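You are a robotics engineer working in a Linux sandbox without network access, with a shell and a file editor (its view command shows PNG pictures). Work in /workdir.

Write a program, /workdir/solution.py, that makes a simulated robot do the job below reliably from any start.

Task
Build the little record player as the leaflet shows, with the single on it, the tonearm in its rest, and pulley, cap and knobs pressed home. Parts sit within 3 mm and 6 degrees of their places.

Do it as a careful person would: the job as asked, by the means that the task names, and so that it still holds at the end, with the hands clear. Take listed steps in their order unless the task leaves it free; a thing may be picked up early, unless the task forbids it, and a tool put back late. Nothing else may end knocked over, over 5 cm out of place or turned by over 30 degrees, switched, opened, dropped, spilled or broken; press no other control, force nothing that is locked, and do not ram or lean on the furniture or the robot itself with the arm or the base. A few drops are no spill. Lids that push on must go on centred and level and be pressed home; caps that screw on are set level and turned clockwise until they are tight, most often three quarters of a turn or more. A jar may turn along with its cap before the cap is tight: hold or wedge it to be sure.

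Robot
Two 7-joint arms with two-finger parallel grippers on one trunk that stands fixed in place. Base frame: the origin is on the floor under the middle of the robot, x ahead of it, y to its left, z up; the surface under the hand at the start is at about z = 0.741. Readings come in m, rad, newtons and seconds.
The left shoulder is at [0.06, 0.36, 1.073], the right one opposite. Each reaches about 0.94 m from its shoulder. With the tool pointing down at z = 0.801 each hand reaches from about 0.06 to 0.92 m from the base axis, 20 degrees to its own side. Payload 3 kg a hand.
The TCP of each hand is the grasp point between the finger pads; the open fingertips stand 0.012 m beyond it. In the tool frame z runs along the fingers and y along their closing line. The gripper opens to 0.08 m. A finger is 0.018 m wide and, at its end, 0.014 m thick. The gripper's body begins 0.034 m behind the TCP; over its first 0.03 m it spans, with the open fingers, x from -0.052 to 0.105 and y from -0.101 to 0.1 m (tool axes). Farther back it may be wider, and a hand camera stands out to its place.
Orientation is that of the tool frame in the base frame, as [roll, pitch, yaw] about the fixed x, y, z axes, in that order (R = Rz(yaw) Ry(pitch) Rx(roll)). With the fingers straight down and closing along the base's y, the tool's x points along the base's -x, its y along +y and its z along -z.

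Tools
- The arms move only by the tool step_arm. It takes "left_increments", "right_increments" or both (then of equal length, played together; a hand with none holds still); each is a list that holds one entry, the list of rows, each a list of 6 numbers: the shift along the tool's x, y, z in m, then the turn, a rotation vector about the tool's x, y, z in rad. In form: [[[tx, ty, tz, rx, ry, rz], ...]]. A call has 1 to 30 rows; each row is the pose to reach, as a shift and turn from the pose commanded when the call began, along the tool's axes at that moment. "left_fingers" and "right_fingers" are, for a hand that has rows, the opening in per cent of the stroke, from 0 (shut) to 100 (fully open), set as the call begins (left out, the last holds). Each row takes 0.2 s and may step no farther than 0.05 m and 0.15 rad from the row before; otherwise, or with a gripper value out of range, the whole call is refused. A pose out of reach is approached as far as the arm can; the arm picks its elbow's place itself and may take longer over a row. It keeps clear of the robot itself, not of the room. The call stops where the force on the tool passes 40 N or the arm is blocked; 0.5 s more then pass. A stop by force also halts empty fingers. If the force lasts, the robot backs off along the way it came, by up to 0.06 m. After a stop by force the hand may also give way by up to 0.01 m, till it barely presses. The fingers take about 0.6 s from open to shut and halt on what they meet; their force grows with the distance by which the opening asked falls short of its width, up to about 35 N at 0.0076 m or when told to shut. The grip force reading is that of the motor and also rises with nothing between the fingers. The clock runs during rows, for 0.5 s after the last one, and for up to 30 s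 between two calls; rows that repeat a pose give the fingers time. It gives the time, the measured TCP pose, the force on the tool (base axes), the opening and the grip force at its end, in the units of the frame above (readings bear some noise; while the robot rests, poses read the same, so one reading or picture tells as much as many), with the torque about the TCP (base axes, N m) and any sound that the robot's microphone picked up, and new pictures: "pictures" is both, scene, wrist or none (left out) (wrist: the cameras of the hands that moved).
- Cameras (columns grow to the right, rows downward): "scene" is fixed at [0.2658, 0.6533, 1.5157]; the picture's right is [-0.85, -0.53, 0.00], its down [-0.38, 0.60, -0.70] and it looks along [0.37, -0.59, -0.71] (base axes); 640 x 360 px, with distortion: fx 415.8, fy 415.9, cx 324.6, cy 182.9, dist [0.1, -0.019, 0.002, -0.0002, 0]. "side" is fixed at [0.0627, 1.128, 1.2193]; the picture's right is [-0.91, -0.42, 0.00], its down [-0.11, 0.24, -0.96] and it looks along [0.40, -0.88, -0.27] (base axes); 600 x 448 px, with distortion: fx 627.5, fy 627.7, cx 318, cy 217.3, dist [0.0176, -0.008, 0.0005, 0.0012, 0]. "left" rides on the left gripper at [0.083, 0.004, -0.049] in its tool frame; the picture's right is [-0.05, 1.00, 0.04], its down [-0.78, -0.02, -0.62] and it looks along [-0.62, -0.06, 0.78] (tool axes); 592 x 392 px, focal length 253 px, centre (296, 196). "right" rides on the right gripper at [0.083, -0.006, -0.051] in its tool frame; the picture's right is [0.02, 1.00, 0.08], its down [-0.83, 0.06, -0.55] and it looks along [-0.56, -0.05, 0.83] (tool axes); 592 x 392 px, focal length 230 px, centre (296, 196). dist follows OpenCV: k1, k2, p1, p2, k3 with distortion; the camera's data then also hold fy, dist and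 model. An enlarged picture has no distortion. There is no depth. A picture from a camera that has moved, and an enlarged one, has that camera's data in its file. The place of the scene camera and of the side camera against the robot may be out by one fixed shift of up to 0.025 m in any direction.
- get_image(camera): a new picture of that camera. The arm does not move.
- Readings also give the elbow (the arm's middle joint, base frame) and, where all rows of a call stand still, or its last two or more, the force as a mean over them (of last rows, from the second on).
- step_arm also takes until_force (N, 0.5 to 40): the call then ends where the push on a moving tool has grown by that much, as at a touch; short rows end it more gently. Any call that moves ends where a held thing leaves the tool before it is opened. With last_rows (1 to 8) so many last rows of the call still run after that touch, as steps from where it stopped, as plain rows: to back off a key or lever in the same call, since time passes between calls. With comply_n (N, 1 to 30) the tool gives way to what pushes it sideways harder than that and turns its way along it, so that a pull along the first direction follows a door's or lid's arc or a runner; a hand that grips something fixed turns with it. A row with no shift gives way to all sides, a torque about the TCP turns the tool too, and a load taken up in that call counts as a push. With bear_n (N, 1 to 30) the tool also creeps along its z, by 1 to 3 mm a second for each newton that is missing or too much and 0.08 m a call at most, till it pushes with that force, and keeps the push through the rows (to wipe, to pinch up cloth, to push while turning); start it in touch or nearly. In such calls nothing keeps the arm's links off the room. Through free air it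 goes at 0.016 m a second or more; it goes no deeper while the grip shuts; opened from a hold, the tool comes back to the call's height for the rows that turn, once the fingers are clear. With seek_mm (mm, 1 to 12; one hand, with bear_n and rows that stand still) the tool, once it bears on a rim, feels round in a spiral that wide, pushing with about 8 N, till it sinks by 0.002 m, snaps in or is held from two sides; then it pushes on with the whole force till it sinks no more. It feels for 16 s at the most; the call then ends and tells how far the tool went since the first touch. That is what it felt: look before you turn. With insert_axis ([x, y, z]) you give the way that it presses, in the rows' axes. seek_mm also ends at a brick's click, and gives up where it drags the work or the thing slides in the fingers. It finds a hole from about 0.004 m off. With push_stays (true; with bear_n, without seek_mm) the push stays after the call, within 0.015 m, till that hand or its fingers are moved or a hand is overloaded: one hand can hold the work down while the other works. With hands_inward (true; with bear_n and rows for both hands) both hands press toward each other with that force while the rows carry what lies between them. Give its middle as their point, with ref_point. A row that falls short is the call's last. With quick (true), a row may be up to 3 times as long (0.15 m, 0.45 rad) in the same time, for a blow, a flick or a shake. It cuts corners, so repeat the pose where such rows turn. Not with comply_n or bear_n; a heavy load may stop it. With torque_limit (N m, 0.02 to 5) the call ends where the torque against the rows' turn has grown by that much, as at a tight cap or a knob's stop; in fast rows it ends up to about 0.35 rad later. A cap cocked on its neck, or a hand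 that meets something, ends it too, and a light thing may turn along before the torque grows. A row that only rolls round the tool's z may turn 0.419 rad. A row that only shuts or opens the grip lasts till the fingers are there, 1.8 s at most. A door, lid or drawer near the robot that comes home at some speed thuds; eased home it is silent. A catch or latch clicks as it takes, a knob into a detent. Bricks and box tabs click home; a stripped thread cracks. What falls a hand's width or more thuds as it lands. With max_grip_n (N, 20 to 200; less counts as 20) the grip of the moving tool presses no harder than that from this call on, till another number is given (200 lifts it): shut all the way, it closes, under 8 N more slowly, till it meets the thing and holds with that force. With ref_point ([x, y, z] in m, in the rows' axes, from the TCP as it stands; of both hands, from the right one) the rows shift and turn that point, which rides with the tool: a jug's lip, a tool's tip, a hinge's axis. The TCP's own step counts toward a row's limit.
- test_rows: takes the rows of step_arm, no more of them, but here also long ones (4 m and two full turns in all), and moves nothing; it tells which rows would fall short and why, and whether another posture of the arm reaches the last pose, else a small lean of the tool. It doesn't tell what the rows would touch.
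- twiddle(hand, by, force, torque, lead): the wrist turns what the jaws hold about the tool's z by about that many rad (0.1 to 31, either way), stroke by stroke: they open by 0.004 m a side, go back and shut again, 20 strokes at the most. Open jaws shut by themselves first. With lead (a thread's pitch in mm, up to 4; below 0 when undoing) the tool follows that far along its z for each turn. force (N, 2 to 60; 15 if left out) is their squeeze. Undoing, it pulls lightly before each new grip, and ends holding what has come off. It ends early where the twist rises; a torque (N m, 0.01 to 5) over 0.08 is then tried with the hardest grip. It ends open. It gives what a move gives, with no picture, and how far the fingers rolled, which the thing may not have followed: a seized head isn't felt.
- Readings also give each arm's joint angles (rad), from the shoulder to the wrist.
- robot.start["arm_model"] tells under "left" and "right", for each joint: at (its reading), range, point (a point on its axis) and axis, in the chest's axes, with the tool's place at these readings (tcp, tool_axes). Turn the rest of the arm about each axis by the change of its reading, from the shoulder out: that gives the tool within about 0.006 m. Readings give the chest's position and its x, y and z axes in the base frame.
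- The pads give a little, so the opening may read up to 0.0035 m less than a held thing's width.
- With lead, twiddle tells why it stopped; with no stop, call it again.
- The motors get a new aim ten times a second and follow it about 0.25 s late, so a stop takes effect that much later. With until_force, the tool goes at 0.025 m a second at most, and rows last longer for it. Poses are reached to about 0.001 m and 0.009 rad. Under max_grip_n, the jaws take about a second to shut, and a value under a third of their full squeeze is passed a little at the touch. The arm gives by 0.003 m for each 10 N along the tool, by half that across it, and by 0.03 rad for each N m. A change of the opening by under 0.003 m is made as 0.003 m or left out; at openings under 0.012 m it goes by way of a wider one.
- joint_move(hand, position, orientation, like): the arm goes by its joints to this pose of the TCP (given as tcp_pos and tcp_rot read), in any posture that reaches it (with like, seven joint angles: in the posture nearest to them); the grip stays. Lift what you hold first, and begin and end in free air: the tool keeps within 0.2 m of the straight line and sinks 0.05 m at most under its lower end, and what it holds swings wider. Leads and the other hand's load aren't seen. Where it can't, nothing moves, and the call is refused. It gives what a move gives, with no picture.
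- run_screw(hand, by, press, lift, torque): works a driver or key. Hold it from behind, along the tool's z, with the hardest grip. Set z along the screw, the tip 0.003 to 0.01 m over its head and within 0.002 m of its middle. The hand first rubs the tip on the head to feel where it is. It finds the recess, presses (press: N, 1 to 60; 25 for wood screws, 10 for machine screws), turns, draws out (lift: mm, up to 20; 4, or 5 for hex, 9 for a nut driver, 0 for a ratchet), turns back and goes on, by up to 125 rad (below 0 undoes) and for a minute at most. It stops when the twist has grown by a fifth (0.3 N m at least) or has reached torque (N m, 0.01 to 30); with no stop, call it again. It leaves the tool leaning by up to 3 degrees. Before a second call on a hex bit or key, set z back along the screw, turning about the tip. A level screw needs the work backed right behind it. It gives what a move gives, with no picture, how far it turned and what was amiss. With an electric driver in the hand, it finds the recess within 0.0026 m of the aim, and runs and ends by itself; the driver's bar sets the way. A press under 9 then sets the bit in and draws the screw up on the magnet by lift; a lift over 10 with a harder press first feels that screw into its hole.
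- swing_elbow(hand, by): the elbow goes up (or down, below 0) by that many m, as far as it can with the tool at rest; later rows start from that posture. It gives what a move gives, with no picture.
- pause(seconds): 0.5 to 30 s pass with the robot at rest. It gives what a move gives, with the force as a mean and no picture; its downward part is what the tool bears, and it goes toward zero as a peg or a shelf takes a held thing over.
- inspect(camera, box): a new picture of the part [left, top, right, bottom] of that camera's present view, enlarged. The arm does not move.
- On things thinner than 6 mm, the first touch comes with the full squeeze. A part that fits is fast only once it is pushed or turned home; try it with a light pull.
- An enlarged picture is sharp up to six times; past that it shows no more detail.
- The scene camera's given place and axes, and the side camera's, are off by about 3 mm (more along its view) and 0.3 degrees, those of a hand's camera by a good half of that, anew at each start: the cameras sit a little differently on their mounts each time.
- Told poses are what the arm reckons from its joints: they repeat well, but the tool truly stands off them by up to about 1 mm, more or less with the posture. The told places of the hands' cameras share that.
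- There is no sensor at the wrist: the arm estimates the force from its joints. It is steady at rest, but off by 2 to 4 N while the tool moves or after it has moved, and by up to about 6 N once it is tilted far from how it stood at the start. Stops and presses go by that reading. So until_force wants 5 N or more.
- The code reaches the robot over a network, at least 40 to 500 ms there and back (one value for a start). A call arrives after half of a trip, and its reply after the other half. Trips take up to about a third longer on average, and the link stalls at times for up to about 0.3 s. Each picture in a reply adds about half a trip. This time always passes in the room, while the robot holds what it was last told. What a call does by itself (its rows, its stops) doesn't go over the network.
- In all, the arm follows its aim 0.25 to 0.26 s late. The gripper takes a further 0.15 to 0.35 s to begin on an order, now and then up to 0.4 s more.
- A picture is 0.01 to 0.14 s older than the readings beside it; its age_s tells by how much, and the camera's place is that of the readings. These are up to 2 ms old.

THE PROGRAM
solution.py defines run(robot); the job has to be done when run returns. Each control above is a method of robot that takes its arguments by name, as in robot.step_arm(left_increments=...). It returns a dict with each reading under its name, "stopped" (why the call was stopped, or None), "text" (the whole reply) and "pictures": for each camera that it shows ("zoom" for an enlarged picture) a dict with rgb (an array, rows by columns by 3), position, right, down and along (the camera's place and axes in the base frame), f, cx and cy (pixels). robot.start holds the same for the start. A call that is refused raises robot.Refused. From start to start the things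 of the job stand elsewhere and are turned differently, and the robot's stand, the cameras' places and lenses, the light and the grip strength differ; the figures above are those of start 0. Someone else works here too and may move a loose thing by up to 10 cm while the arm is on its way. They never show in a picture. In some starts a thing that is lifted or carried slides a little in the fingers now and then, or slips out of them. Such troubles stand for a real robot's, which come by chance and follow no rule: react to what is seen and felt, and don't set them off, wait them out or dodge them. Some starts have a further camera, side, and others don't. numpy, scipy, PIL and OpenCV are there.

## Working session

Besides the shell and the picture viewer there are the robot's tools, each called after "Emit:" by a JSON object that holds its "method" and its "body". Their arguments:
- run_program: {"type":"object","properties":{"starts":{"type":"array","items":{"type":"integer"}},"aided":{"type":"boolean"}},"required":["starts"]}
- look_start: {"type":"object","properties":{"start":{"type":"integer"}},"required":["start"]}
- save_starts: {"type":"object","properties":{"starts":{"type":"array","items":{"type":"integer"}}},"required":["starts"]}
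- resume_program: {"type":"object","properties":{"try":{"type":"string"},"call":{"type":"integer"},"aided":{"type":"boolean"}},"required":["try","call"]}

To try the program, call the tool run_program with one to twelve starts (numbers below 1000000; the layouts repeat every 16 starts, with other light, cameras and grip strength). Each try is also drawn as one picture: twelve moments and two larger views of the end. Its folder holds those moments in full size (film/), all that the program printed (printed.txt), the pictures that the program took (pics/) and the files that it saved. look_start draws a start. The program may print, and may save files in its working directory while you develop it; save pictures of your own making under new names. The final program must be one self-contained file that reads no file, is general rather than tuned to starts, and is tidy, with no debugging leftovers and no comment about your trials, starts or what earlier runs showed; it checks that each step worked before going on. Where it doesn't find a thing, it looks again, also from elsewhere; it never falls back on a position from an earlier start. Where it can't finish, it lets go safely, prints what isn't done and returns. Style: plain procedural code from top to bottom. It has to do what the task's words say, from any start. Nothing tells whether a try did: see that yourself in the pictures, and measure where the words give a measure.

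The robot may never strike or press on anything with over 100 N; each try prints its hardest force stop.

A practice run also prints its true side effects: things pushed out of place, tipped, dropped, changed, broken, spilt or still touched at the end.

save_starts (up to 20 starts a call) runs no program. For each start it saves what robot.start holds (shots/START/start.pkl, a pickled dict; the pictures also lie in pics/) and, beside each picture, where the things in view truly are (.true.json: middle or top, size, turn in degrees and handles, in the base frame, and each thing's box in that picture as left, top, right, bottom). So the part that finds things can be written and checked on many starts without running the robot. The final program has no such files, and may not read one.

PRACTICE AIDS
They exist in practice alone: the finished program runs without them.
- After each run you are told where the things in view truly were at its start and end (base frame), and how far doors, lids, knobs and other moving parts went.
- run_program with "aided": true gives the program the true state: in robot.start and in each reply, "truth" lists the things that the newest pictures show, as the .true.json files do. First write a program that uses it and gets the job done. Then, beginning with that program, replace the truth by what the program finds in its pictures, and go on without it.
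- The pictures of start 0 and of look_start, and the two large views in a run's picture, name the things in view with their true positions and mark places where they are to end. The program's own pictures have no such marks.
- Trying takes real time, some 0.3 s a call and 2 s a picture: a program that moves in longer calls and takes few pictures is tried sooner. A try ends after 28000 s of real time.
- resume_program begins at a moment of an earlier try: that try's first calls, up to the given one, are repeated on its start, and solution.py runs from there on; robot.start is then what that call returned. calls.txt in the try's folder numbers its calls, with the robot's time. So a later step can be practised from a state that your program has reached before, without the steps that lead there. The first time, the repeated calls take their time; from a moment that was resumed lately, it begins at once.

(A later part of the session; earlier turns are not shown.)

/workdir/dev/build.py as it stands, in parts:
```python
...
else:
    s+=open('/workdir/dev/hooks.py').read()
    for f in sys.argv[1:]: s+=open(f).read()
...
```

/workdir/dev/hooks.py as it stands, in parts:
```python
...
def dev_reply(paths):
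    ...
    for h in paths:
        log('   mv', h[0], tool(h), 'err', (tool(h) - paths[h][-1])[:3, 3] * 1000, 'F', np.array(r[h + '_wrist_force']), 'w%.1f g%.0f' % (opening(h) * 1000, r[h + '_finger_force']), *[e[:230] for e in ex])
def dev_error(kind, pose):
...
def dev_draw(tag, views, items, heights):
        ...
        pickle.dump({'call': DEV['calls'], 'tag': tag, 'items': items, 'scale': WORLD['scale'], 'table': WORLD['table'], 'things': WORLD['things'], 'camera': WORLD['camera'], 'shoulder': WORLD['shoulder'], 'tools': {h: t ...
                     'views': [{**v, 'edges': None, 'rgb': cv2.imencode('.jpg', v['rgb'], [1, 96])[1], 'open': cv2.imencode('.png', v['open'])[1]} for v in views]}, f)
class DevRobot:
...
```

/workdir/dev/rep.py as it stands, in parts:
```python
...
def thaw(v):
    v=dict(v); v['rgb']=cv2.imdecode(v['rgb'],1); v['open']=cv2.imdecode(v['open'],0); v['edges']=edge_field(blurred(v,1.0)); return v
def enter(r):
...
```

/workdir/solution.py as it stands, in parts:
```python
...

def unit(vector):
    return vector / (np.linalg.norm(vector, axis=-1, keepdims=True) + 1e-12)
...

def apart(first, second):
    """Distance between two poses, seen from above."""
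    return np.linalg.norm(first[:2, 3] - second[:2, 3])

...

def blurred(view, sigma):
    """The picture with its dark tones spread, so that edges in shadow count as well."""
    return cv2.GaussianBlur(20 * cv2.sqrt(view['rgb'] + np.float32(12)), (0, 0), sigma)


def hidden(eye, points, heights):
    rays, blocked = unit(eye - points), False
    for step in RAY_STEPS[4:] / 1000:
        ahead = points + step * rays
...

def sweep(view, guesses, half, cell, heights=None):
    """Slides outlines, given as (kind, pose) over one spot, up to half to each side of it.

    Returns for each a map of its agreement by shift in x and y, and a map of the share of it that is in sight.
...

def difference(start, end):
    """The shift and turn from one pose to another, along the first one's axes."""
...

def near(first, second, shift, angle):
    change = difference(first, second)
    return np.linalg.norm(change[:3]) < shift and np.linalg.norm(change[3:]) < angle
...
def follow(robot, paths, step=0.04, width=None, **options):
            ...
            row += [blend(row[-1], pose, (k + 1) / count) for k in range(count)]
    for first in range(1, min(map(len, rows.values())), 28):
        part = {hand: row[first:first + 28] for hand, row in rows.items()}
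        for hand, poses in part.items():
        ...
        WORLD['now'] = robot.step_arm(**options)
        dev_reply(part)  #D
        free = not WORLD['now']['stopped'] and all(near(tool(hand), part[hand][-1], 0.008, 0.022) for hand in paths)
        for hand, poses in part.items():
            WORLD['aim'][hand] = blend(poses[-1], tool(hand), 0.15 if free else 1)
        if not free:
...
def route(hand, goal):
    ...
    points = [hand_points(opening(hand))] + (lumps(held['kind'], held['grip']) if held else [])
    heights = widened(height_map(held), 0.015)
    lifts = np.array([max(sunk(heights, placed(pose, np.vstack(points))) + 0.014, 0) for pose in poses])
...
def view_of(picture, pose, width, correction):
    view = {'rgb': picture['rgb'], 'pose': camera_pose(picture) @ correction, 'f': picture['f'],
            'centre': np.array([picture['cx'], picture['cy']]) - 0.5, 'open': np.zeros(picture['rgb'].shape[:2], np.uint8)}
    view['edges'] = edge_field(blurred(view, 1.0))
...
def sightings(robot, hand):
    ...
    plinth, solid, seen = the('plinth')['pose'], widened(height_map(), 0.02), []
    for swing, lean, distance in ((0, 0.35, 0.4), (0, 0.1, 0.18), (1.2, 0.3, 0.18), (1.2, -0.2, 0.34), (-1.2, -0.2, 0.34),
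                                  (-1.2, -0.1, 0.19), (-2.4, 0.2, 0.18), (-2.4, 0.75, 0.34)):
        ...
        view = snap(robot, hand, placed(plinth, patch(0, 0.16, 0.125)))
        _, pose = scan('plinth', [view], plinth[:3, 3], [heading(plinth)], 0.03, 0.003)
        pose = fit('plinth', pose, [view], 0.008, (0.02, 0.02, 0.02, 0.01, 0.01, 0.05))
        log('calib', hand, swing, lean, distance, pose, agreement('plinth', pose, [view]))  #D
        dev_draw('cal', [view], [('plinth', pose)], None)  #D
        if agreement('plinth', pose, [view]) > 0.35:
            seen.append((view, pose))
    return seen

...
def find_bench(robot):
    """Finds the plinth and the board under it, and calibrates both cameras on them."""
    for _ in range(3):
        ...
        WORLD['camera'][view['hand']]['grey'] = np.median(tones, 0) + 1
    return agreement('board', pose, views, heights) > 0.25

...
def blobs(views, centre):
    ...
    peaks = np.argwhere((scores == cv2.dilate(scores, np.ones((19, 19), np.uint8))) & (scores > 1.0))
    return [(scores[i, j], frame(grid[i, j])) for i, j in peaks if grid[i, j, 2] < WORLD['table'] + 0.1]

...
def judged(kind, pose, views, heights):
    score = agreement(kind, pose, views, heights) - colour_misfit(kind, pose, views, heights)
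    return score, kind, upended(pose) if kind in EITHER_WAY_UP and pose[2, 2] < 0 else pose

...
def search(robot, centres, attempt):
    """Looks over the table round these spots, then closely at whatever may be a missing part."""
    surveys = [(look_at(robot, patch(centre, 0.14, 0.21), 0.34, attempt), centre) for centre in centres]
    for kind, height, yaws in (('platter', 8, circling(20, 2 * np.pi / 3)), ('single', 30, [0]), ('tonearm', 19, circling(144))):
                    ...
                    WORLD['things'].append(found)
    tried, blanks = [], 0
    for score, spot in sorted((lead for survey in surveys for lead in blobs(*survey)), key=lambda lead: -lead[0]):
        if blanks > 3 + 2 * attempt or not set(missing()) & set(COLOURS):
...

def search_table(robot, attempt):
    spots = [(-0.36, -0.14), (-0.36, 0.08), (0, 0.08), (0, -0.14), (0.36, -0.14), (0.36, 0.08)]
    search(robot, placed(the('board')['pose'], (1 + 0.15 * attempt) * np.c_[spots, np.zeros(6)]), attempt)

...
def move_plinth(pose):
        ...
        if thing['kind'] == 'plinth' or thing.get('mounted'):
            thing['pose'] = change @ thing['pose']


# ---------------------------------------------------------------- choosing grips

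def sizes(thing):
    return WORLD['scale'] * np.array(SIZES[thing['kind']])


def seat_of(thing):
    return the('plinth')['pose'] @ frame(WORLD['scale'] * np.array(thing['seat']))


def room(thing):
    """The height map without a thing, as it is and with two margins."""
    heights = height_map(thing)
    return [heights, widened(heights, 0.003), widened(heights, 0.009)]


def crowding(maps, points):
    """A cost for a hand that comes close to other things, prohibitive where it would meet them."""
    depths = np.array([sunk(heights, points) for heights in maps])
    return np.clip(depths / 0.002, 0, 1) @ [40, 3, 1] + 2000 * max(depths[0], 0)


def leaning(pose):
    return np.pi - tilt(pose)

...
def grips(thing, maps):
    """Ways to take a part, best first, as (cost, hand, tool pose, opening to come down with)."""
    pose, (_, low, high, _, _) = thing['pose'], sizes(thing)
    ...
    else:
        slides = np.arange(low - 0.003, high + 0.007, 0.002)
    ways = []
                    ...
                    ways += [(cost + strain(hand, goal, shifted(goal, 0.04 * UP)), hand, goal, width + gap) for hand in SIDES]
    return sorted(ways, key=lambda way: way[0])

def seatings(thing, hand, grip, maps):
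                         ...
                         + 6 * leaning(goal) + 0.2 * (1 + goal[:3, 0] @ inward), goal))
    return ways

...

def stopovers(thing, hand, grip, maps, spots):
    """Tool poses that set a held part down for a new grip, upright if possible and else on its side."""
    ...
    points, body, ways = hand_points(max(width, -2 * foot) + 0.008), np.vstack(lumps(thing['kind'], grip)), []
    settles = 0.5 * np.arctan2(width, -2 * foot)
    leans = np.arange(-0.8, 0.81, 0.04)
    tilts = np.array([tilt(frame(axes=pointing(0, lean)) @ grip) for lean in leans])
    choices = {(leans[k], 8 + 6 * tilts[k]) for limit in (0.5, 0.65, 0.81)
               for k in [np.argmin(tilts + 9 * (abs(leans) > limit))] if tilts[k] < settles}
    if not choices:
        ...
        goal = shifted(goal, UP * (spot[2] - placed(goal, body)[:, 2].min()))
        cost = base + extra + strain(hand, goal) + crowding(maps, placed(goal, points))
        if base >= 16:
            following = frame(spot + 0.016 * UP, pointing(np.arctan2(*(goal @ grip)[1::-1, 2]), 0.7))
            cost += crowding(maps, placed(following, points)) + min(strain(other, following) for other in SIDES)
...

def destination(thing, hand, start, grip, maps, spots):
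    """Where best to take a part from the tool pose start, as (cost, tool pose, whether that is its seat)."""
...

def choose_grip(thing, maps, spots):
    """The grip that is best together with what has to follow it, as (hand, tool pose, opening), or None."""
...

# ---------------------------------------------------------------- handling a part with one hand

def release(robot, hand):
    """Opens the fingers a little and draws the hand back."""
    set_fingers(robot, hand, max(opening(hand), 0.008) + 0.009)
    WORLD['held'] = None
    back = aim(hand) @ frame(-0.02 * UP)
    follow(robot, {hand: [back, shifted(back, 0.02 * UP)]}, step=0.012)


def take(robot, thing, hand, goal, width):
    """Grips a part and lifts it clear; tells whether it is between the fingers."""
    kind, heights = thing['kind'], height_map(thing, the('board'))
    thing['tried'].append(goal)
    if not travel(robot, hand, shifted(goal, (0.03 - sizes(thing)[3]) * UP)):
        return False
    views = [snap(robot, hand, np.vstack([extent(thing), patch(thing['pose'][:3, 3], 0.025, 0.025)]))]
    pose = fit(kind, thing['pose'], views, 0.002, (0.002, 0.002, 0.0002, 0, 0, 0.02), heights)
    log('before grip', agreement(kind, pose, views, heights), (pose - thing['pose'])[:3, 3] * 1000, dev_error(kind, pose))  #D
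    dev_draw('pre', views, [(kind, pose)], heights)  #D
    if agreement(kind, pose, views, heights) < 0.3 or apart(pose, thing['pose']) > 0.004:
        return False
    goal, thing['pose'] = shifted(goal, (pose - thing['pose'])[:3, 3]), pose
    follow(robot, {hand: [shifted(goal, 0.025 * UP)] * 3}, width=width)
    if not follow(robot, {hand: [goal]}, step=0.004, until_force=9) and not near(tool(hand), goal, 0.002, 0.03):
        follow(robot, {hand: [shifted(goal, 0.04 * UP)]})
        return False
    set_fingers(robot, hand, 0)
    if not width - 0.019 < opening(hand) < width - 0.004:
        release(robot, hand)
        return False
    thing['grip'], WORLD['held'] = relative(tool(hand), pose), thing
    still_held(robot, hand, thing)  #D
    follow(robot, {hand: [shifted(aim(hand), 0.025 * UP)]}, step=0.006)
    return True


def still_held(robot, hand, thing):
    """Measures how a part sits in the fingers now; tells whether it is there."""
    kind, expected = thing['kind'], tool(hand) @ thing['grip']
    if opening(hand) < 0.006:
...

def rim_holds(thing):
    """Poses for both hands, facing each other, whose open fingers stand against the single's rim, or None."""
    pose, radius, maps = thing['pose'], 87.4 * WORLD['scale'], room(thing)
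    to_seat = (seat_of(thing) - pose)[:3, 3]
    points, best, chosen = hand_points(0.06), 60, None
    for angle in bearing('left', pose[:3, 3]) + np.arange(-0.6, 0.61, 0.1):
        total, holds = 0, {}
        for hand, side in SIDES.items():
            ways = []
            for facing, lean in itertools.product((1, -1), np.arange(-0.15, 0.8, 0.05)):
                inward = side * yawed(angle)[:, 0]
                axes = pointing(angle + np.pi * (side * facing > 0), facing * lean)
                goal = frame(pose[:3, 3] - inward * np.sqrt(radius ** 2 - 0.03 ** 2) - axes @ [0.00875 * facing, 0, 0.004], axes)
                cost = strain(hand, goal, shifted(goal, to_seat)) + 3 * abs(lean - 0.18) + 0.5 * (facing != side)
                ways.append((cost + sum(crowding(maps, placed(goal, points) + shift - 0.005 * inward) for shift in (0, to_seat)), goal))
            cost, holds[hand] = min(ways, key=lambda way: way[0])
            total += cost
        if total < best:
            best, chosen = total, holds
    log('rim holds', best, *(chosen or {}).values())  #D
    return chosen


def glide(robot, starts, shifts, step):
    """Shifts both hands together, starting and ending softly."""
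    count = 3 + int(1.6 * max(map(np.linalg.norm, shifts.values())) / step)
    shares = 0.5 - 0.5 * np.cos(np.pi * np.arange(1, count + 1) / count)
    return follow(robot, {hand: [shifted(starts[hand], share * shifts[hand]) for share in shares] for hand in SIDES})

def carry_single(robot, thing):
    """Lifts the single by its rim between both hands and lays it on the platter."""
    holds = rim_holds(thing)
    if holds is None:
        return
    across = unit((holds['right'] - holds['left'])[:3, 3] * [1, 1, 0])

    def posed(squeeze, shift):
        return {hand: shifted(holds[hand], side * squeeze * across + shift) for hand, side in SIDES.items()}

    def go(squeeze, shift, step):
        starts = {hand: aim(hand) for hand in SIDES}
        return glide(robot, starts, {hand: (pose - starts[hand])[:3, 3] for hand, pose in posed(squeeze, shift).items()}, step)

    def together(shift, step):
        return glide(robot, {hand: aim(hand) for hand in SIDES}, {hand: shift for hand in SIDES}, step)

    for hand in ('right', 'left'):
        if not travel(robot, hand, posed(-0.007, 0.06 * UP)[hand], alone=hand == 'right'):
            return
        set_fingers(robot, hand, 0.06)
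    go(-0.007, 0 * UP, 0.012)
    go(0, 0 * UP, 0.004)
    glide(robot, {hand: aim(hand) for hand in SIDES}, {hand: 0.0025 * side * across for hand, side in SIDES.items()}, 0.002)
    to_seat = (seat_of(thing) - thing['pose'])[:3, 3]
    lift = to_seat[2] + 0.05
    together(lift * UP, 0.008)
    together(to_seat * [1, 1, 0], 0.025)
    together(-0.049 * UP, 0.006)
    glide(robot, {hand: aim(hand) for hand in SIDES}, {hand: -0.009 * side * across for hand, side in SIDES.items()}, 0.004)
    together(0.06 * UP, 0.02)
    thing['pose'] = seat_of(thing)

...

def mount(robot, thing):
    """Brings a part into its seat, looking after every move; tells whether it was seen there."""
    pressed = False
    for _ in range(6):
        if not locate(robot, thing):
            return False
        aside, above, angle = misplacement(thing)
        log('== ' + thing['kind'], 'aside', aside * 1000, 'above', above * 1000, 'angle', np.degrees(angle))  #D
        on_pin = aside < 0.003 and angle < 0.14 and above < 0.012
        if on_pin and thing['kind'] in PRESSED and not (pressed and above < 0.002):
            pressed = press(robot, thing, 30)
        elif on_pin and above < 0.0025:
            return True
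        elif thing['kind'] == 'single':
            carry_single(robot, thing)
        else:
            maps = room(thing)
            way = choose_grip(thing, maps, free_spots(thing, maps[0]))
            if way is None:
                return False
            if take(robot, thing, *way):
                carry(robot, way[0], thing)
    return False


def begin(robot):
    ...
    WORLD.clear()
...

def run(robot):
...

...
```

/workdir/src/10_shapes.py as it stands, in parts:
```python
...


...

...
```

View /workdir/view/m.png

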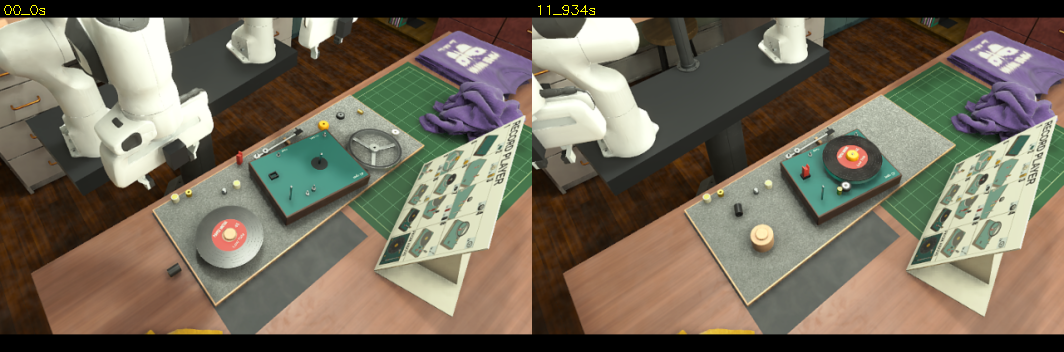

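```bash
cd /workdir; cat > /tmp/e3.py <<'E'
import sys; sys.path.insert(0,'/workdir/dev')
from ed import *
rep('10',"(-half - 6, half + 6), (10 * k - 6, 230)","(-half - 12, half + 12), (10 * k - 10, 230)")
rep('10',"range(195, 250, 5)","range(190, 260, 6)")
# ---- vision
fn('blurred','''
def blurred(view, sigma):
    """The picture with its dark tones spread, so that edges in shadow count as well."""
    sigma = round(float(sigma), 1)
    if sigma not in view['blurs']:
        view['blurs'][sigma] = cv2.GaussianBlur(20 * cv2.sqrt(view['rgb'] + np.float32(12)), (0, 0), sigma)
    return view['blurs'][sigma]
''')
rep('30',"\n\ndef sweep(",'''

def best_fit(kind, poses, views, reach, play, heights=None):
    """The best of the fits from several poses, as (agreement, pose)."""
    poses = [fit(kind, pose, views, reach, play, heights) for pose in poses]
    return max(((agreement(kind, pose, views, heights), pose) for pose in poses), key=first)


def sweep(''')
rep('10',"def unit(vector):","def first(items):\n    return items[0]\n\n\ndef unit(vector):")
rep('10','''def apart(first, second):''','def apart(one, other):'); rep('10',"first[:2, 3] - second[:2, 3]","one[:2, 3] - other[:2, 3]")
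rep('40',"def near(first, second, shift, angle):\n    change = difference(first, second)","def near(one, other, shift, angle):\n    change = difference(one, other)")
rep('40',"for first in range(1, min(map(len, rows.values())), 28):\n        part = {hand: row[first:first + 28]","for done in range(1, min(map(len, rows.values())), 28):\n        part = {hand: row[done:done + 28]")
rep('40',"0.15 if free else 1)","0.15 if free and 'bear_n' not in options else 1)")
rep('40',"        dev_reply(part)  #D\n","        WORLD['snapped'] |= 'heard: snap' in WORLD['now']['text']\n        dev_reply(part)  #D\n")
rep('50',"'f': picture['f'],\n","'f': picture['f'], 'blurs': {},\n")
# ---- arms
rep('40',"heights = widened(height_map(held), 0.015)","heights = np.maximum(widened(height_map(held), 0.015), WORLD['table'] + 0.04)")
fn('travel','''
def tangled(hand):
    """Whether an arm's elbow has wandered far round, where its joints run out of room."""
    angles = WORLD['now'][f'{hand}_joint angles']
    return max(abs(angles[0]) - 0.7, abs(angles[2])) > 1.1


def untangle(robot, hand):
    """Parks an arm in the posture that it began in."""
    log('UNTANGLE', hand, WORLD['now'][hand + '_joint angles'])  #D
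    goal = parked(hand)
    follow(robot, {hand: [shifted(aim(hand), max((goal - aim(hand))[2, 3], 0) * UP)]})
    follow(robot, {hand: route(hand, goal)})
    if tool(hand)[2, 3] < goal[2, 3] - 0.08:
        return
    try:
        WORLD['now'] = robot.joint_move(hand=hand, position=goal[:3, 3].tolist(),
                                        orientation=Rotation.from_matrix(goal[:3, :3]).as_euler('xyz').tolist(),
                                        like=[float(angle) for angle in robot.start[f'{hand}_joint angles']])
    except robot.Refused:
        log('REFUSED')  #D
        return
    log('untangled', WORLD['now'][hand + '_joint angles'], tool(hand))  #D
    WORLD['aim'][hand] = tool(hand)


def travel(robot, hand, goal, alone=True):
    """Takes a hand to a pose in free air, with the other one out of its way; tells whether it got there."""
    for other in SIDES:
        if alone and other != hand and not near(tool(other), parked(other), 0.05, 3.2):
            travel(robot, other, parked(other), False)
    for again in (False, True):
        if again or tangled(hand):
            untangle(robot, hand)
        if follow(robot, {hand: route(hand, goal)}) and near(tool(hand), goal, 0.005, 0.022):
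            return True
        if WORLD['held'] and empty(hand):
            return False
        log('MISS', hand, 'goal', goal, 'at', tool(hand), 'spare', spare_reach(hand, goal), WORLD['now'][hand + '_joint angles'])  #D
    WORLD['misses'].append((hand, goal))
    return False
''')
rep('40',"def difference(start, end):","def empty(hand):\n    return opening(hand) < 0.004\n\n\ndef difference(start, end):")
# ---- finding
rep('60',"((0, 0.35, 0.4), (0, 0.1, 0.18)","((0, 0.15, 0.36), (0, 0.1, 0.18)")
rep('60','''        _, pose = scan('plinth', [view], plinth[:3, 3], [heading(plinth)], 0.03, 0.003)
        pose = fit('plinth', pose, [view], 0.008, (0.02, 0.02, 0.02, 0.01, 0.01, 0.05))
''','''        poses = [scan('plinth', [view], plinth[:3, 3] + rise * UP, [heading(plinth)], 0.03, 0.003)[1] for rise in (-0.01, 0, 0.01)]
        score, pose = best_fit('plinth', poses, [view], 0.008, (0.02, 0.02, 0.02, 0.01, 0.01, 0.05))
''')
rep('60','''        if agreement('plinth', pose, [view]) > 0.35:
            seen.append((view, pose))
    return seen''','''        seen.append((score, {**view, 'blurs': {}}, pose))
    return [(view, pose) for score, view, pose in seen if score > max(0.35, 0.75 * max(map(first, seen)))]''')
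rep('60',"    return agreement('board', pose, views, heights) > 0.25",'''    behind = np.r_[placed(plinth, [-0.13, 0.22, 0])[:2], WORLD['table']]
    yaws = heading(plinth) + np.arange(-0.6, 0.6, 0.025)
    score, place, kind = max(((*scan(kind, views, behind, yaws, 0.18, 0.005, heights), kind) for kind in LEAFLETS), key=first)
    log(kind, score, place)  #D
    if score > 0.3:
        WORLD['things'].append({'kind': kind, 'pose': place})
    return agreement('board', pose, views, heights) > 0.25''')
rep('60','"""Finds the plinth and the board under it, and calibrates both cameras on them."""','"""Finds the plinth, calibrates both cameras on it, and finds the board under it and the leaflet behind it."""')
rep('60',"    return [(scores[i, j], frame(grid[i, j])) for i, j in peaks if grid[i, j, 2] < WORLD['table'] + 0.1]",
'''    for kinds, doubt in ((('platter', 'single'), 0.5), (LEAFLETS, 9)):
        bare = height_map(*(thing for thing in WORLD['things'] if thing['kind'] in kinds))
        scores -= doubt * (height_at(widened(heights - bare, 0.006), grid) > 0)
    return [(scores[i, j], frame(grid[i, j])) for i, j in peaks if scores[i, j] > 1.0]''')
rep('60',"    score = agreement(kind, pose, views, heights) - colour_misfit(kind, pose, views, heights)\n    return score, kind, upended(pose) if kind in EITHER_WAY_UP and pose[2, 2] < 0 else pose",
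'''    """A match as (score, kind, pose); a part is taken to stand on its head only where that shows clearly."""
    score = agreement(kind, pose, views, heights) - colour_misfit(kind, pose, views, heights)
    pose = upended(pose) if kind in EITHER_WAY_UP and pose[2, 2] < 0 else pose
    return score - 0.08 * (pose[2, 2] < -0.5), kind, pose''')
s=open(F('60')).read()
a=s.index("    tried, blanks = [], 0\n"); b=s.index("\n\ndef search_table")
s=s[:a]+'''    leads = [(score - 0.4 * sum(apart(spot, other) < 0.014 for other in WORLD['blanks']), spot)
             for survey in surveys for score, spot in blobs(*survey)]
    tried, patience = [], 5 + 2 * attempt
    for score, spot in sorted(leads, key=first, reverse=True):
        if not patience or not set(missing()) & set(COLOURS):
            break
        if claimed(spot) or any(apart(spot, other) < 0.014 for other in tried):
            continue
        log('blob', score, spot)  #D
        tried.append(spot)
        found = examine(robot, spot, list(COLOURS), attempt)
        if found and found['kind'] in missing() and not claimed(found['pose']):
            WORLD['things'].append(found)
        else:
            WORLD['blanks'].append(spot)
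            patience -= 1
'''+s[b:]
open(F('60'),'w').write(s)
rep('60',"    surveys = [(look_at(","    log('SEARCH', len(centres), attempt, missing())  #D\n    surveys = [(look_at(")
rep('60',"            thing['pose'] = change @ thing['pose']\n",'''            thing['pose'] = change @ thing['pose']


def snap_past_load(robot, hand, points):
    view = snap(robot, hand, points)
    for lump in lumps(WORLD['held']['kind'], tool(hand) @ WORLD['held']['grip']):
        cover(view, lump)
    return view


def plinth_in_place(robot, hand, thing):
    """Measures the plinth past a held part; tells whether it is where it was, and else looks for it from higher up."""
    plinth, heights = the('plinth')['pose'], height_map(the('plinth'), thing)
    views = [snap_past_load(robot, hand, patch(seat_of(thing)[:3, 3], 0.1, 0.1))]
    score, pose = best_fit('plinth', [plinth], views, 0.004, (0.004, 0.004, 0.0002, 0, 0, 0.01), heights)
    log('plinth', score, (pose - plinth)[:3, 3] * 1000, np.degrees(heading(pose) - heading(plinth)))  #D
    dev_draw('plinth', views, [('plinth', pose)], heights)  #D
    if score > 0.3:
        move_plinth(shifted(pose, (plinth - pose)[2, 3] * UP))
        return True
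    travel(robot, hand, eye_at(hand, plinth[:3, 3] + [-0.1, 0, 0.34], pointing(0, 0.1)))
    views = [snap_past_load(robot, hand, patch(plinth[:3, 3], 0.28, 0.28))]
    _, pose = scan('plinth', views, plinth[:3, 3], heading(plinth) + np.arange(-0.7, 0.7, 0.02), 0.14, 0.003)
    move_plinth(best_fit('plinth', [plinth, pose], views, 0.006, (0.01, 0.01, 0, 0, 0, 0.05))[1])
    log('REFIND', the('plinth')['pose'])  #D
    return False
''')
# ---- planning
rep('70',"        slides = np.arange(low - 0.003, high + 0.007, 0.002)","        slides = np.unique(np.maximum(low + np.array([0.008, 0.012, 0.015, 0.018]), 0))")
rep('70','"""Ways to take a part, best first, as (cost, hand, tool pose, opening to come down with)."""','"""Ways to take a part, as (cost, hand, tool pose, opening to come down with)."""')
rep('70',"    return sorted(ways, key=lambda way: way[0])","    return ways")
rep('70',"        cost = base + extra + strain(hand, goal) + crowding(maps, placed(goal, points))\n","        cost = base + extra + strain(hand, goal) + crowding(maps, placed(goal, points))\n        cost += 30 * (sunk(maps[0], extent({**thing, 'pose': goal @ grip})) > 0.003)\n")
rep('70',"    settles = 0.5 * np.arctan2(width, -2 * foot)\n","")
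rep('70',"if tilts[k] < settles}","if tilts[k] < settling(thing)}")
rep('70',"def stopovers(",'''def settling(thing):
    """The tilt from which a part that is let go still rights itself, with a margin."""
    return 0.5 * np.arctan2(sizes(thing)[0], -2 * sizes(thing)[3])


def stopovers(''')
fn('destination','''
def cheapest(ways, start):
    return min([(cost + 0.3 * np.linalg.norm(difference(start, goal)[3:]), goal) for cost, goal in ways]
               + [(np.inf, start)], key=first)


def destination(thing, hand, start, grip, maps, spots, may_seat=True):
    """Where best to take a part from the tool pose start, as (cost, tool pose, whether that is its seat)."""
    direct = (*cheapest(seatings(thing, hand, grip, maps) if may_seat else [], start), True)
    if direct[0] < 9:
        return direct
    return min(direct, (*cheapest(stopovers(thing, hand, grip, maps, spots), start), False), key=first)
''')
fn('choose_grip','''
def choose_grip(thing):
    """The grip that is best together with what has to follow it, as (hand, tool pose, opening), or None."""
    maps, ways = room(thing), []
    spots = free_spots(thing, maps[0])
    for cost, hand, goal, width in grips(thing, maps):
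        cost += 0.1 * abs(heading(goal))
        cost += sum(3 * (goal[:3, 1] @ other[:3, 1]) ** 4 for other in thing['tried'] if apart(goal, other) < 0.01)
        askew = leaning(relative(goal, thing['pose']))
        ways.append((cost + 8 * (askew > 0.5) + 8 * (askew > 0.8 + settling(thing)), cost, hand, goal, width))
    best, chosen = 45, None
    for least, cost, hand, goal, width in sorted(ways, key=first)[:250]:
        if least > best - 0.5:
            break
        cost += destination(thing, hand, goal, relative(goal, thing['pose']), maps, spots)[0]
        if cost < best:
            best, chosen = cost, (hand, goal, width)
    log('grip', thing['kind'], best, *(chosen or ()))  #D
    return chosen
''')
open(F('80'),'w').write('''

# ---------------------------------------------------------------- handling a part with one hand

# The ways a part can slip between the pads: shifts and turns in the tool's axes.
SLIPS = np.vstack([np.c_[lattice(np.linspace(-0.005, 0.005, 5), [0], np.linspace(-0.005, 0.01, 7)), np.zeros((35, 3))],
                   np.c_[np.zeros((16, 3)), np.kron([[-0.36], [-0.24], [-0.14], [-0.06], [0.06], [0.14], [0.24], [0.36]], np.eye(3)[1:])]])


def release(robot, hand):
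    """Opens the fingers a little and draws the hand back."""
    follow(robot, {hand: [tool(hand)] * 3}, width=max(opening(hand), 0.008) + 0.009)
    WORLD['held'] = None
    back = aim(hand) @ frame(-0.02 * UP)
    follow(robot, {hand: [back, shifted(back, 0.02 * UP)]}, step=0.012)


def unmoved(robot, hand, thing):
    """A last look at a part from over it; tells whether it still lies there."""
    kind, heights = thing['kind'], height_map(thing, the('board'))
    views = [snap(robot, hand, np.vstack([extent(thing), patch(thing['pose'][:3, 3], 0.025, 0.025)]))]
    score, pose = best_fit(kind, [thing['pose']], views, 0.002, (0.002, 0.002, 0.0002, 0, 0, 0.02), heights)
    log('before grip', score, (pose - thing['pose'])[:3, 3] * 1000, dev_error(kind, pose))  #D
    dev_draw('pre', views, [(kind, pose)], heights)  #D
    if drawn(views[0], kind, thing['pose'], heights)[3] < 0.3:
        return True
    if score < 0.3 or apart(pose, thing['pose']) > 0.004:
        return False
    thing['pose'] = pose
    return True


def take(robot, thing, hand, goal, width):
    """Grips a part and lifts it clear; tells whether it is between the fingers."""
    before = thing['pose']
    thing['tried'].append(goal)
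    if not travel(robot, hand, shifted(goal, (0.03 - sizes(thing)[3]) * UP)) or not unmoved(robot, hand, thing):
        return False
    goal = shifted(goal, (thing['pose'] - before)[:3, 3])
    set_fingers(robot, hand, width)
    way_down = [shifted(goal, height * UP) for height in (0.028, 0.022, 0.016, 0.012, 0.008, 0.004, 0.002, 0)]
    if not follow(robot, {hand: way_down}, step=0.007, until_force=9) and not near(tool(hand), goal, 0.002, 0.03):
        log('BLOCKED')  #D
        follow(robot, {hand: [shifted(goal, 0.04 * UP)]})
        return False
    set_fingers(robot, hand, 0)
    if not width - 0.019 < opening(hand) < width - 0.004:
        log('EMPTY')  #D
        release(robot, hand)
        return False
    thing.update(grip=relative(tool(hand), thing['pose']), match=0.7, tried=[])
    WORLD['held'] = thing
    follow(robot, {hand: [shifted(aim(hand), 0.025 * UP)]}, step=0.006)
    return True


def measure_grip(robot, hand, thing):
    """Measures how a part sits in the fingers now; if it matches worse than before, it may have slipped."""
    kind, axes, play = thing['kind'], tool(hand)[:3, :3], (0.002,) * 3 + (0.08,) * 3
    expected = thing['pose'] = tool(hand) @ thing['grip']
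    views = [snap(robot, hand, np.vstack([extent(thing), patch(expected[:3, 3], 0.024, 0.024)]))]
    score, pose = best_fit(kind, [expected], views, 0.002, play)
    scores = [score]  #D
    for size in (1, 0.4) if score < 0.88 * thing['match'] else ():
        slipped = [frame(pose[:3, 3] + axes @ slip[:3], turn(axes @ slip[3:]) @ pose[:3, :3]) for slip in size * SLIPS]
        score, pose = max((score, pose), best_fit(kind, slipped, views, 0.002, play), key=lambda result: result[0] + 0.04 * (result[1] is pose))
        scores.append(score)  #D
    log('held', np.round(scores, 2), 'change', (relative(tool(hand), pose) - thing['grip'])[:3, 3] * 1000, np.degrees(axes.T @ expected[:3, :3] @ difference(expected, pose)[3:]), dev_error(kind, pose))  #D
    dev_draw('held', views, [(kind, pose)], None)  #D
    if score > 0.3:
        thing.update(pose=pose, grip=relative(tool(hand), pose), match=max(score, 0.6))


def lower(robot, hand, goal, heights):
    """Lowers a hand through these heights over a pose till it meets something; returns the height that is left."""
    follow(robot, {hand: [shifted(goal, height * UP) for height in heights]}, until_force=9)
    return (tool(hand) - goal)[2, 3]


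def insert(robot, hand, goal, rise):
    """Lowers a held part onto its pin by feel, from rise over its seat, where it meets the pin; tells whether it went on."""
    follow(robot, {hand: [shifted(goal, (rise + 0.006) * UP), shifted(goal, (rise + 0.003) * UP)]}, step=0.01)
    left = lower(robot, hand, goal, np.r_[rise + np.arange(0.002, -0.004, -0.001), np.arange(rise - 0.005, 0, -0.002), 0])
    if left > 0.004 and not empty(hand):
        log('MET at', left * 1000, 'rise', rise * 1000)  #D
        follow(robot, {hand: [aim(hand)] * 5}, bear_n=10, seek_mm=4, insert_axis=(-UP @ aim(hand)[:3, :3]).tolist())
        left = (tool(hand) - goal)[2, 3]
        log('SEEK', (tool(hand) - goal)[:3, 3] * 1000)  #D
        left = lower(robot, hand, shifted(aim(hand), -left * UP), np.r_[np.arange(left, 0, -0.002), 0])
    log('down to', (tool(hand) - goal)[:3, 3] * 1000)  #D
    if left > 0.004:
        follow(robot, {hand: [shifted(aim(hand), (rise + 0.014 - left) * UP)]}, step=0.005)
    return left <= 0.004


def carry(robot, hand, thing):
    """Takes a held part to its seat, or else to a spot where it can be gripped anew, and lets go of it."""
    spots, tries = free_spots(thing, height_map(thing)), 0
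    for moves in range(12):
        if empty(hand):
            break
        measure_grip(robot, hand, thing)
        cost, goal, seated = destination(thing, hand, tool(hand), thing['grip'], room(thing), spots, tries < 3 and moves < 9)
        log('destination', cost, goal, seated)  #D
        _, _, _, foot, top = sizes(thing)
        rise = top - foot - WORLD['scale'] * thing['seat'][2] if seated else 0.005
        if cost > 100:
            break
        if not near(tool(hand), shifted(goal, (rise + 0.014) * UP), 0.012, 0.15):
            travel(robot, hand, shifted(goal, (rise + 0.014) * UP))
            continue
        if not seated:
            lower(robot, hand, goal, np.arange(0.012, 0.002, -0.003))
            break
        tries, on_plinth = tries + 1, relative(the('plinth')['pose'], goal)
        if plinth_in_place(robot, hand, thing) and insert(robot, hand, the('plinth')['pose'] @ on_plinth, rise):
            break
    put_down(robot, hand, thing)


def put_down(robot, hand, thing):
    """Lets go of a part once it has come down on what is under it; one that has fallen is expected there, too."""
    body = extent({**thing, 'pose': tool(hand) @ thing['grip']})
    gap = 0 if near(tool(hand) @ thing['grip'], seat_of(thing), 0.006, 3.2) else -sunk(height_map(thing), body)
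    if empty(hand):
        log('LOST', tool(hand))  #D
        thing['pose'] = shifted(tool(hand) @ thing['grip'], -gap * UP)
    else:
        if gap > 0:
            lower(robot, hand, aim(hand), -np.r_[np.arange(0, gap, 0.003), gap + 0.0005])
        thing['pose'] = tool(hand) @ thing['grip']
    release(robot, hand)


def press(robot, thing, force):
    """Presses a part down with the shut fingertips; tells whether it took that force."""
    maps, points = room(thing), hand_points(0)
    top, sink = placed(thing['pose'], -sizes(thing)[3] * UP), (thing['pose'] - seat_of(thing))[2, 3] * UP
    goals = [frame(top + 0.012 * UP, pointing(yaw)) for yaw in circling(24)]
    _, hand, goal = min(((strain(hand, goal) + 0.2 * abs(heading(goal)) + apart(tool(hand), goal)
                          + crowding(maps, placed(goal, points) - sink), hand, goal)
                         for hand in SIDES for goal in goals), key=first)
    if not travel(robot, hand, shifted(goal, 0.05 * UP)):
        return False
    set_fingers(robot, hand, 0)
    follow(robot, {hand: [shifted(goal, 0.004 * UP)]}, step=0.015)
    pressed = not follow(robot, {hand: [shifted(goal, -0.02 * UP)]}, step=0.00125, until_force=force)
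    log('pressed', (tool(hand) - goal)[:3, 3] * 1000)  #D
    follow(robot, {hand: [shifted(aim(hand), 0.05 * UP)]}, step=0.015)
    return pressed
''')
fn('rim_holds','''
def rim_holds(thing):
    """Poses for both hands, facing each other, whose open fingers stand against the single's rim, or None.

    With each pose comes the height of that side of the rim over the single's middle.
    """
    pose, radius, maps = thing['pose'], 87.4 * WORLD['scale'], room(thing)
    to_seat = (seat_of(thing) - pose)[:3, 3]
    points, best, chosen = hand_points(0.06), 60, None
    for angle in bearing('left', pose[:3, 3] * [1, 0, 1] + [0, min(pose[1, 3], -0.2), 0]) + np.arange(-0.9, 0.61, 0.1):
        total, holds = 0, {}
        for hand, side in SIDES.items():
            ways, inward = [], side * yawed(angle)[:, 0]
            rim = -unit(inward - UP * (inward @ pose[:3, 2]) / pose[2, 2]) * np.sqrt(radius ** 2 - 0.03 ** 2)
            for facing, lean in itertools.product((1, -1), np.arange(-0.15, 0.8, 0.05)):
                axes = pointing(angle + np.pi * (side * facing > 0), facing * lean)
                goal = frame(pose[:3, 3] + rim - axes @ [0.00875 * facing, 0, 0.004], axes)
                cost = strain(hand, goal, shifted(goal, to_seat)) + 3 * abs(lean - 0.18) + 0.5 * (facing != side)
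                cost += sum(crowding(maps, placed(goal, points) + shift - 0.005 * inward) for shift in (0, to_seat - rim * UP))
                ways.append((cost, (goal, rim[2])))
            cost, holds[hand] = min(ways, key=first)
            total += cost
        if total < best:
            best, chosen = total, holds
    log('rim holds', best, *[h[0] for h in (chosen or {}).values()])  #D
    return chosen
''')
fn('glide','''
def glide(robot, left, right, step, **options):
    """Shifts both hands at once, starting and ending softly."""
    count = 3 + int(1.6 * max(np.linalg.norm(left), np.linalg.norm(right)) / step)
    shares = 0.5 - 0.5 * np.cos(np.pi * np.arange(1, count + 1) / count)
    return follow(robot, {hand: [shifted(aim(hand), share * shift) for share in shares]
                          for hand, shift in zip(SIDES, (left, right))}, **options)


def single_came_along(robot, thing, shift):
    """Measures the single between the hands after they have moved by shift; tells whether it is there."""
    expected = frame(thing['pose'][:3, 3] + shift)
    views = [snap(robot, hand, extent({**thing, 'pose': expected})) for hand in SIDES]
    poses = [shifted(expected, slip) for slip in lattice((-0.003, 0, 0.003), (-0.003, 0, 0.003), (-0.005, 0, 0.005))]
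    score, pose = best_fit('single', poses, views, 0.005, (0.005,) * 3 + (0.05, 0.05, 0))
    log('held', np.array([score]), 'change', (pose - expected)[:3, 3] * 1000, np.degrees(difference(expected, pose)[3:]), dev_error('single', pose))  #D
    dev_draw('held', views, [('single', pose)], None)  #D
    if score > 0.25:
        thing['pose'] = pose
    return score > 0.25
''')
fn('carry_single','''
def carry_single(robot, thing):
    """Lifts the single by its rim between both hands and lays it on the platter."""
    holds = rim_holds(thing)
    if holds is None:
        return
    across = unit((holds['right'][0] - holds['left'][0])[:3, 3] * [1, 1, 0])
    for hand in ('right', 'left'):
        if not travel(robot, hand, shifted(holds[hand][0], 0.06 * UP - 0.007 * SIDES[hand] * across), hand == 'right'):
            return
        set_fingers(robot, hand, 0.06)
    before = thing['pose']
    if not single_came_along(robot, thing, 0) or apart(before, thing['pose']) > 0.003:
        return
    thing['pose'] = before
    if glide(robot, -0.06 * UP, -0.06 * UP, 0.006, until_force=10):
        glide(robot, 0.0098 * across, -0.0098 * across, 0.002)
        lift = ((seat_of(thing) - before)[2, 3] + 0.05) * UP
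        glide(robot, *(lift - holds[hand][1] * UP for hand in SIDES), 0.008)
        shift, held = lift, False
        for _ in range(3):
            held = single_came_along(robot, thing, shift)
            shift = (seat_of(thing) - thing['pose'])[:3, 3] * [1, 1, 0]
            if not held or np.linalg.norm(shift) < 0.001:
                break
            glide(robot, shift, shift, 0.025)
        drop = (seat_of(thing) - thing['pose'])[2, 3] * UP if held else -lift
        glide(robot, drop + 0.001 * UP, drop + 0.001 * UP, 0.005, until_force=12)
        glide(robot, -0.009 * across, 0.009 * across, 0.004)
        thing['pose'] = seat_of(thing) if held else thing['pose']
    glide(robot, 0.06 * UP, 0.06 * UP, 0.02)
''')
fn('mount','''
def mount(robot, thing):
    """Brings a part into its seat, looking after every move; tells whether it was seen there."""
    kind, presses = thing['kind'], 0
    WORLD['snapped'] = False
    for _ in range(9):
        if not locate(robot, thing):
            return False
        aside, above, angle = misplacement(thing)
        log('== ' + thing['kind'], 'aside', aside * 1000, 'above', above * 1000, 'angle', np.degrees(angle))  #D
        on_pin = aside < 0.004 and angle < (0.06 if kind == 'tonearm' else 0.1) and above < 0.012
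        if on_pin and kind in PRESSED and presses < 2 and not WORLD['snapped']:
            presses += press(robot, thing, 30 + 5 * presses)
        elif on_pin and above < 0.003:
            return True
        elif kind == 'single':
            carry_single(robot, thing)
        else:
            way, presses = choose_grip(thing), 0
            if way is None:
                return False
            if take(robot, thing, *way):
                carry(robot, way[0], thing)
    return False
''')
rep('90',"misses=[], held=None, camera={}, shoulder={})","misses=[], blanks=[], held=None, snapped=False,\n                 camera={}, shoulder={})")
fn('build','''
def loose(kind):
    return [thing for thing in WORLD['things'] if thing['kind'] == kind and not thing.get('mounted')]


def build(robot):
    """Goes through the leaflet's steps, up to the first one that fails."""
    if not find_bench(robot):
        return
    for attempt in range(2):
        if missing():
            search_table(robot, attempt)
    log('missing', missing())  #D
    for kind, seat in STEPS:
        for attempt in range(3):
            if not loose(kind):
                search_table(robot, attempt)
        if not loose(kind):
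            return
        thing = max(loose(kind), key=lambda thing: thing['pose'][1, 3])
        thing.update(seat=seat, tried=[])
        thing['mounted'] = mount(robot, thing)
        if not thing['mounted']:
            return
''')
fn('run','''
def run(robot):
    robot = dev_wrap(robot)  #D
    begin(robot)
    build(robot)
    for hand in SIDES:
        travel(robot, hand, parked(hand), alone=False)
    dev_end(robot)  #D
    taken = [(thing['kind'], thing['seat']) for thing in WORLD['things'] if thing.get('mounted')]
    undone = [kind for kind, seat in STEPS if (kind, seat) not in taken]
    print(f'Not done, these parts are not in their seats: {", ".join(undone)}.' if undone else 'The record player is built.')
''')
E
python /tmp/e3.py && sed -i "s/v\['edges'\]=edge_field/v['blurs']={}; v['edges']=edge_field/" dev/rep.py && sed -i "s/'edges': None,/'edges': None, 'blurs': {},/; s/, \*\[e\[:230\] for e in ex\])/, *[e[:330] for e in ex], 'q', ' '.join('%.1f' % a for a in r[h + '_joint angles']))/" dev/hooks.py && python dev/build.py && python -m pyflakes solution.py 2>&1 | head
```

```text
1566 lines
python3.13: No module named pyflakes
```

```bash
cd /workdir; cat > /tmp/e4.py <<'E'
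import sys; sys.path.insert(0,'/workdir/dev')
from ed import *
rep('85','''def single_came_along(robot, thing, shift):
    """Measures the single between the hands after they have moved by shift; tells whether it is there."""
    expected = frame(thing['pose'][:3, 3] + shift)
''','''def single_seen(robot, thing, expected):
    """Measures the single with both hands' cameras; tells whether it is about where it is expected."""
''')
rep('85',"single_came_along(robot, thing, 0)","single_seen(robot, thing, before)")
rep('85',"single_came_along(robot, thing, shift)","single_seen(robot, thing, frame(thing['pose'][:3, 3] + shift))")
rep('90',"elif on_pin and above < 0.003:","elif on_pin and above < 0.003 + 0.002 * WORLD['snapped']:")
E
python /tmp/e4.py; python dev/build.py
```

```text
1565 lines
```

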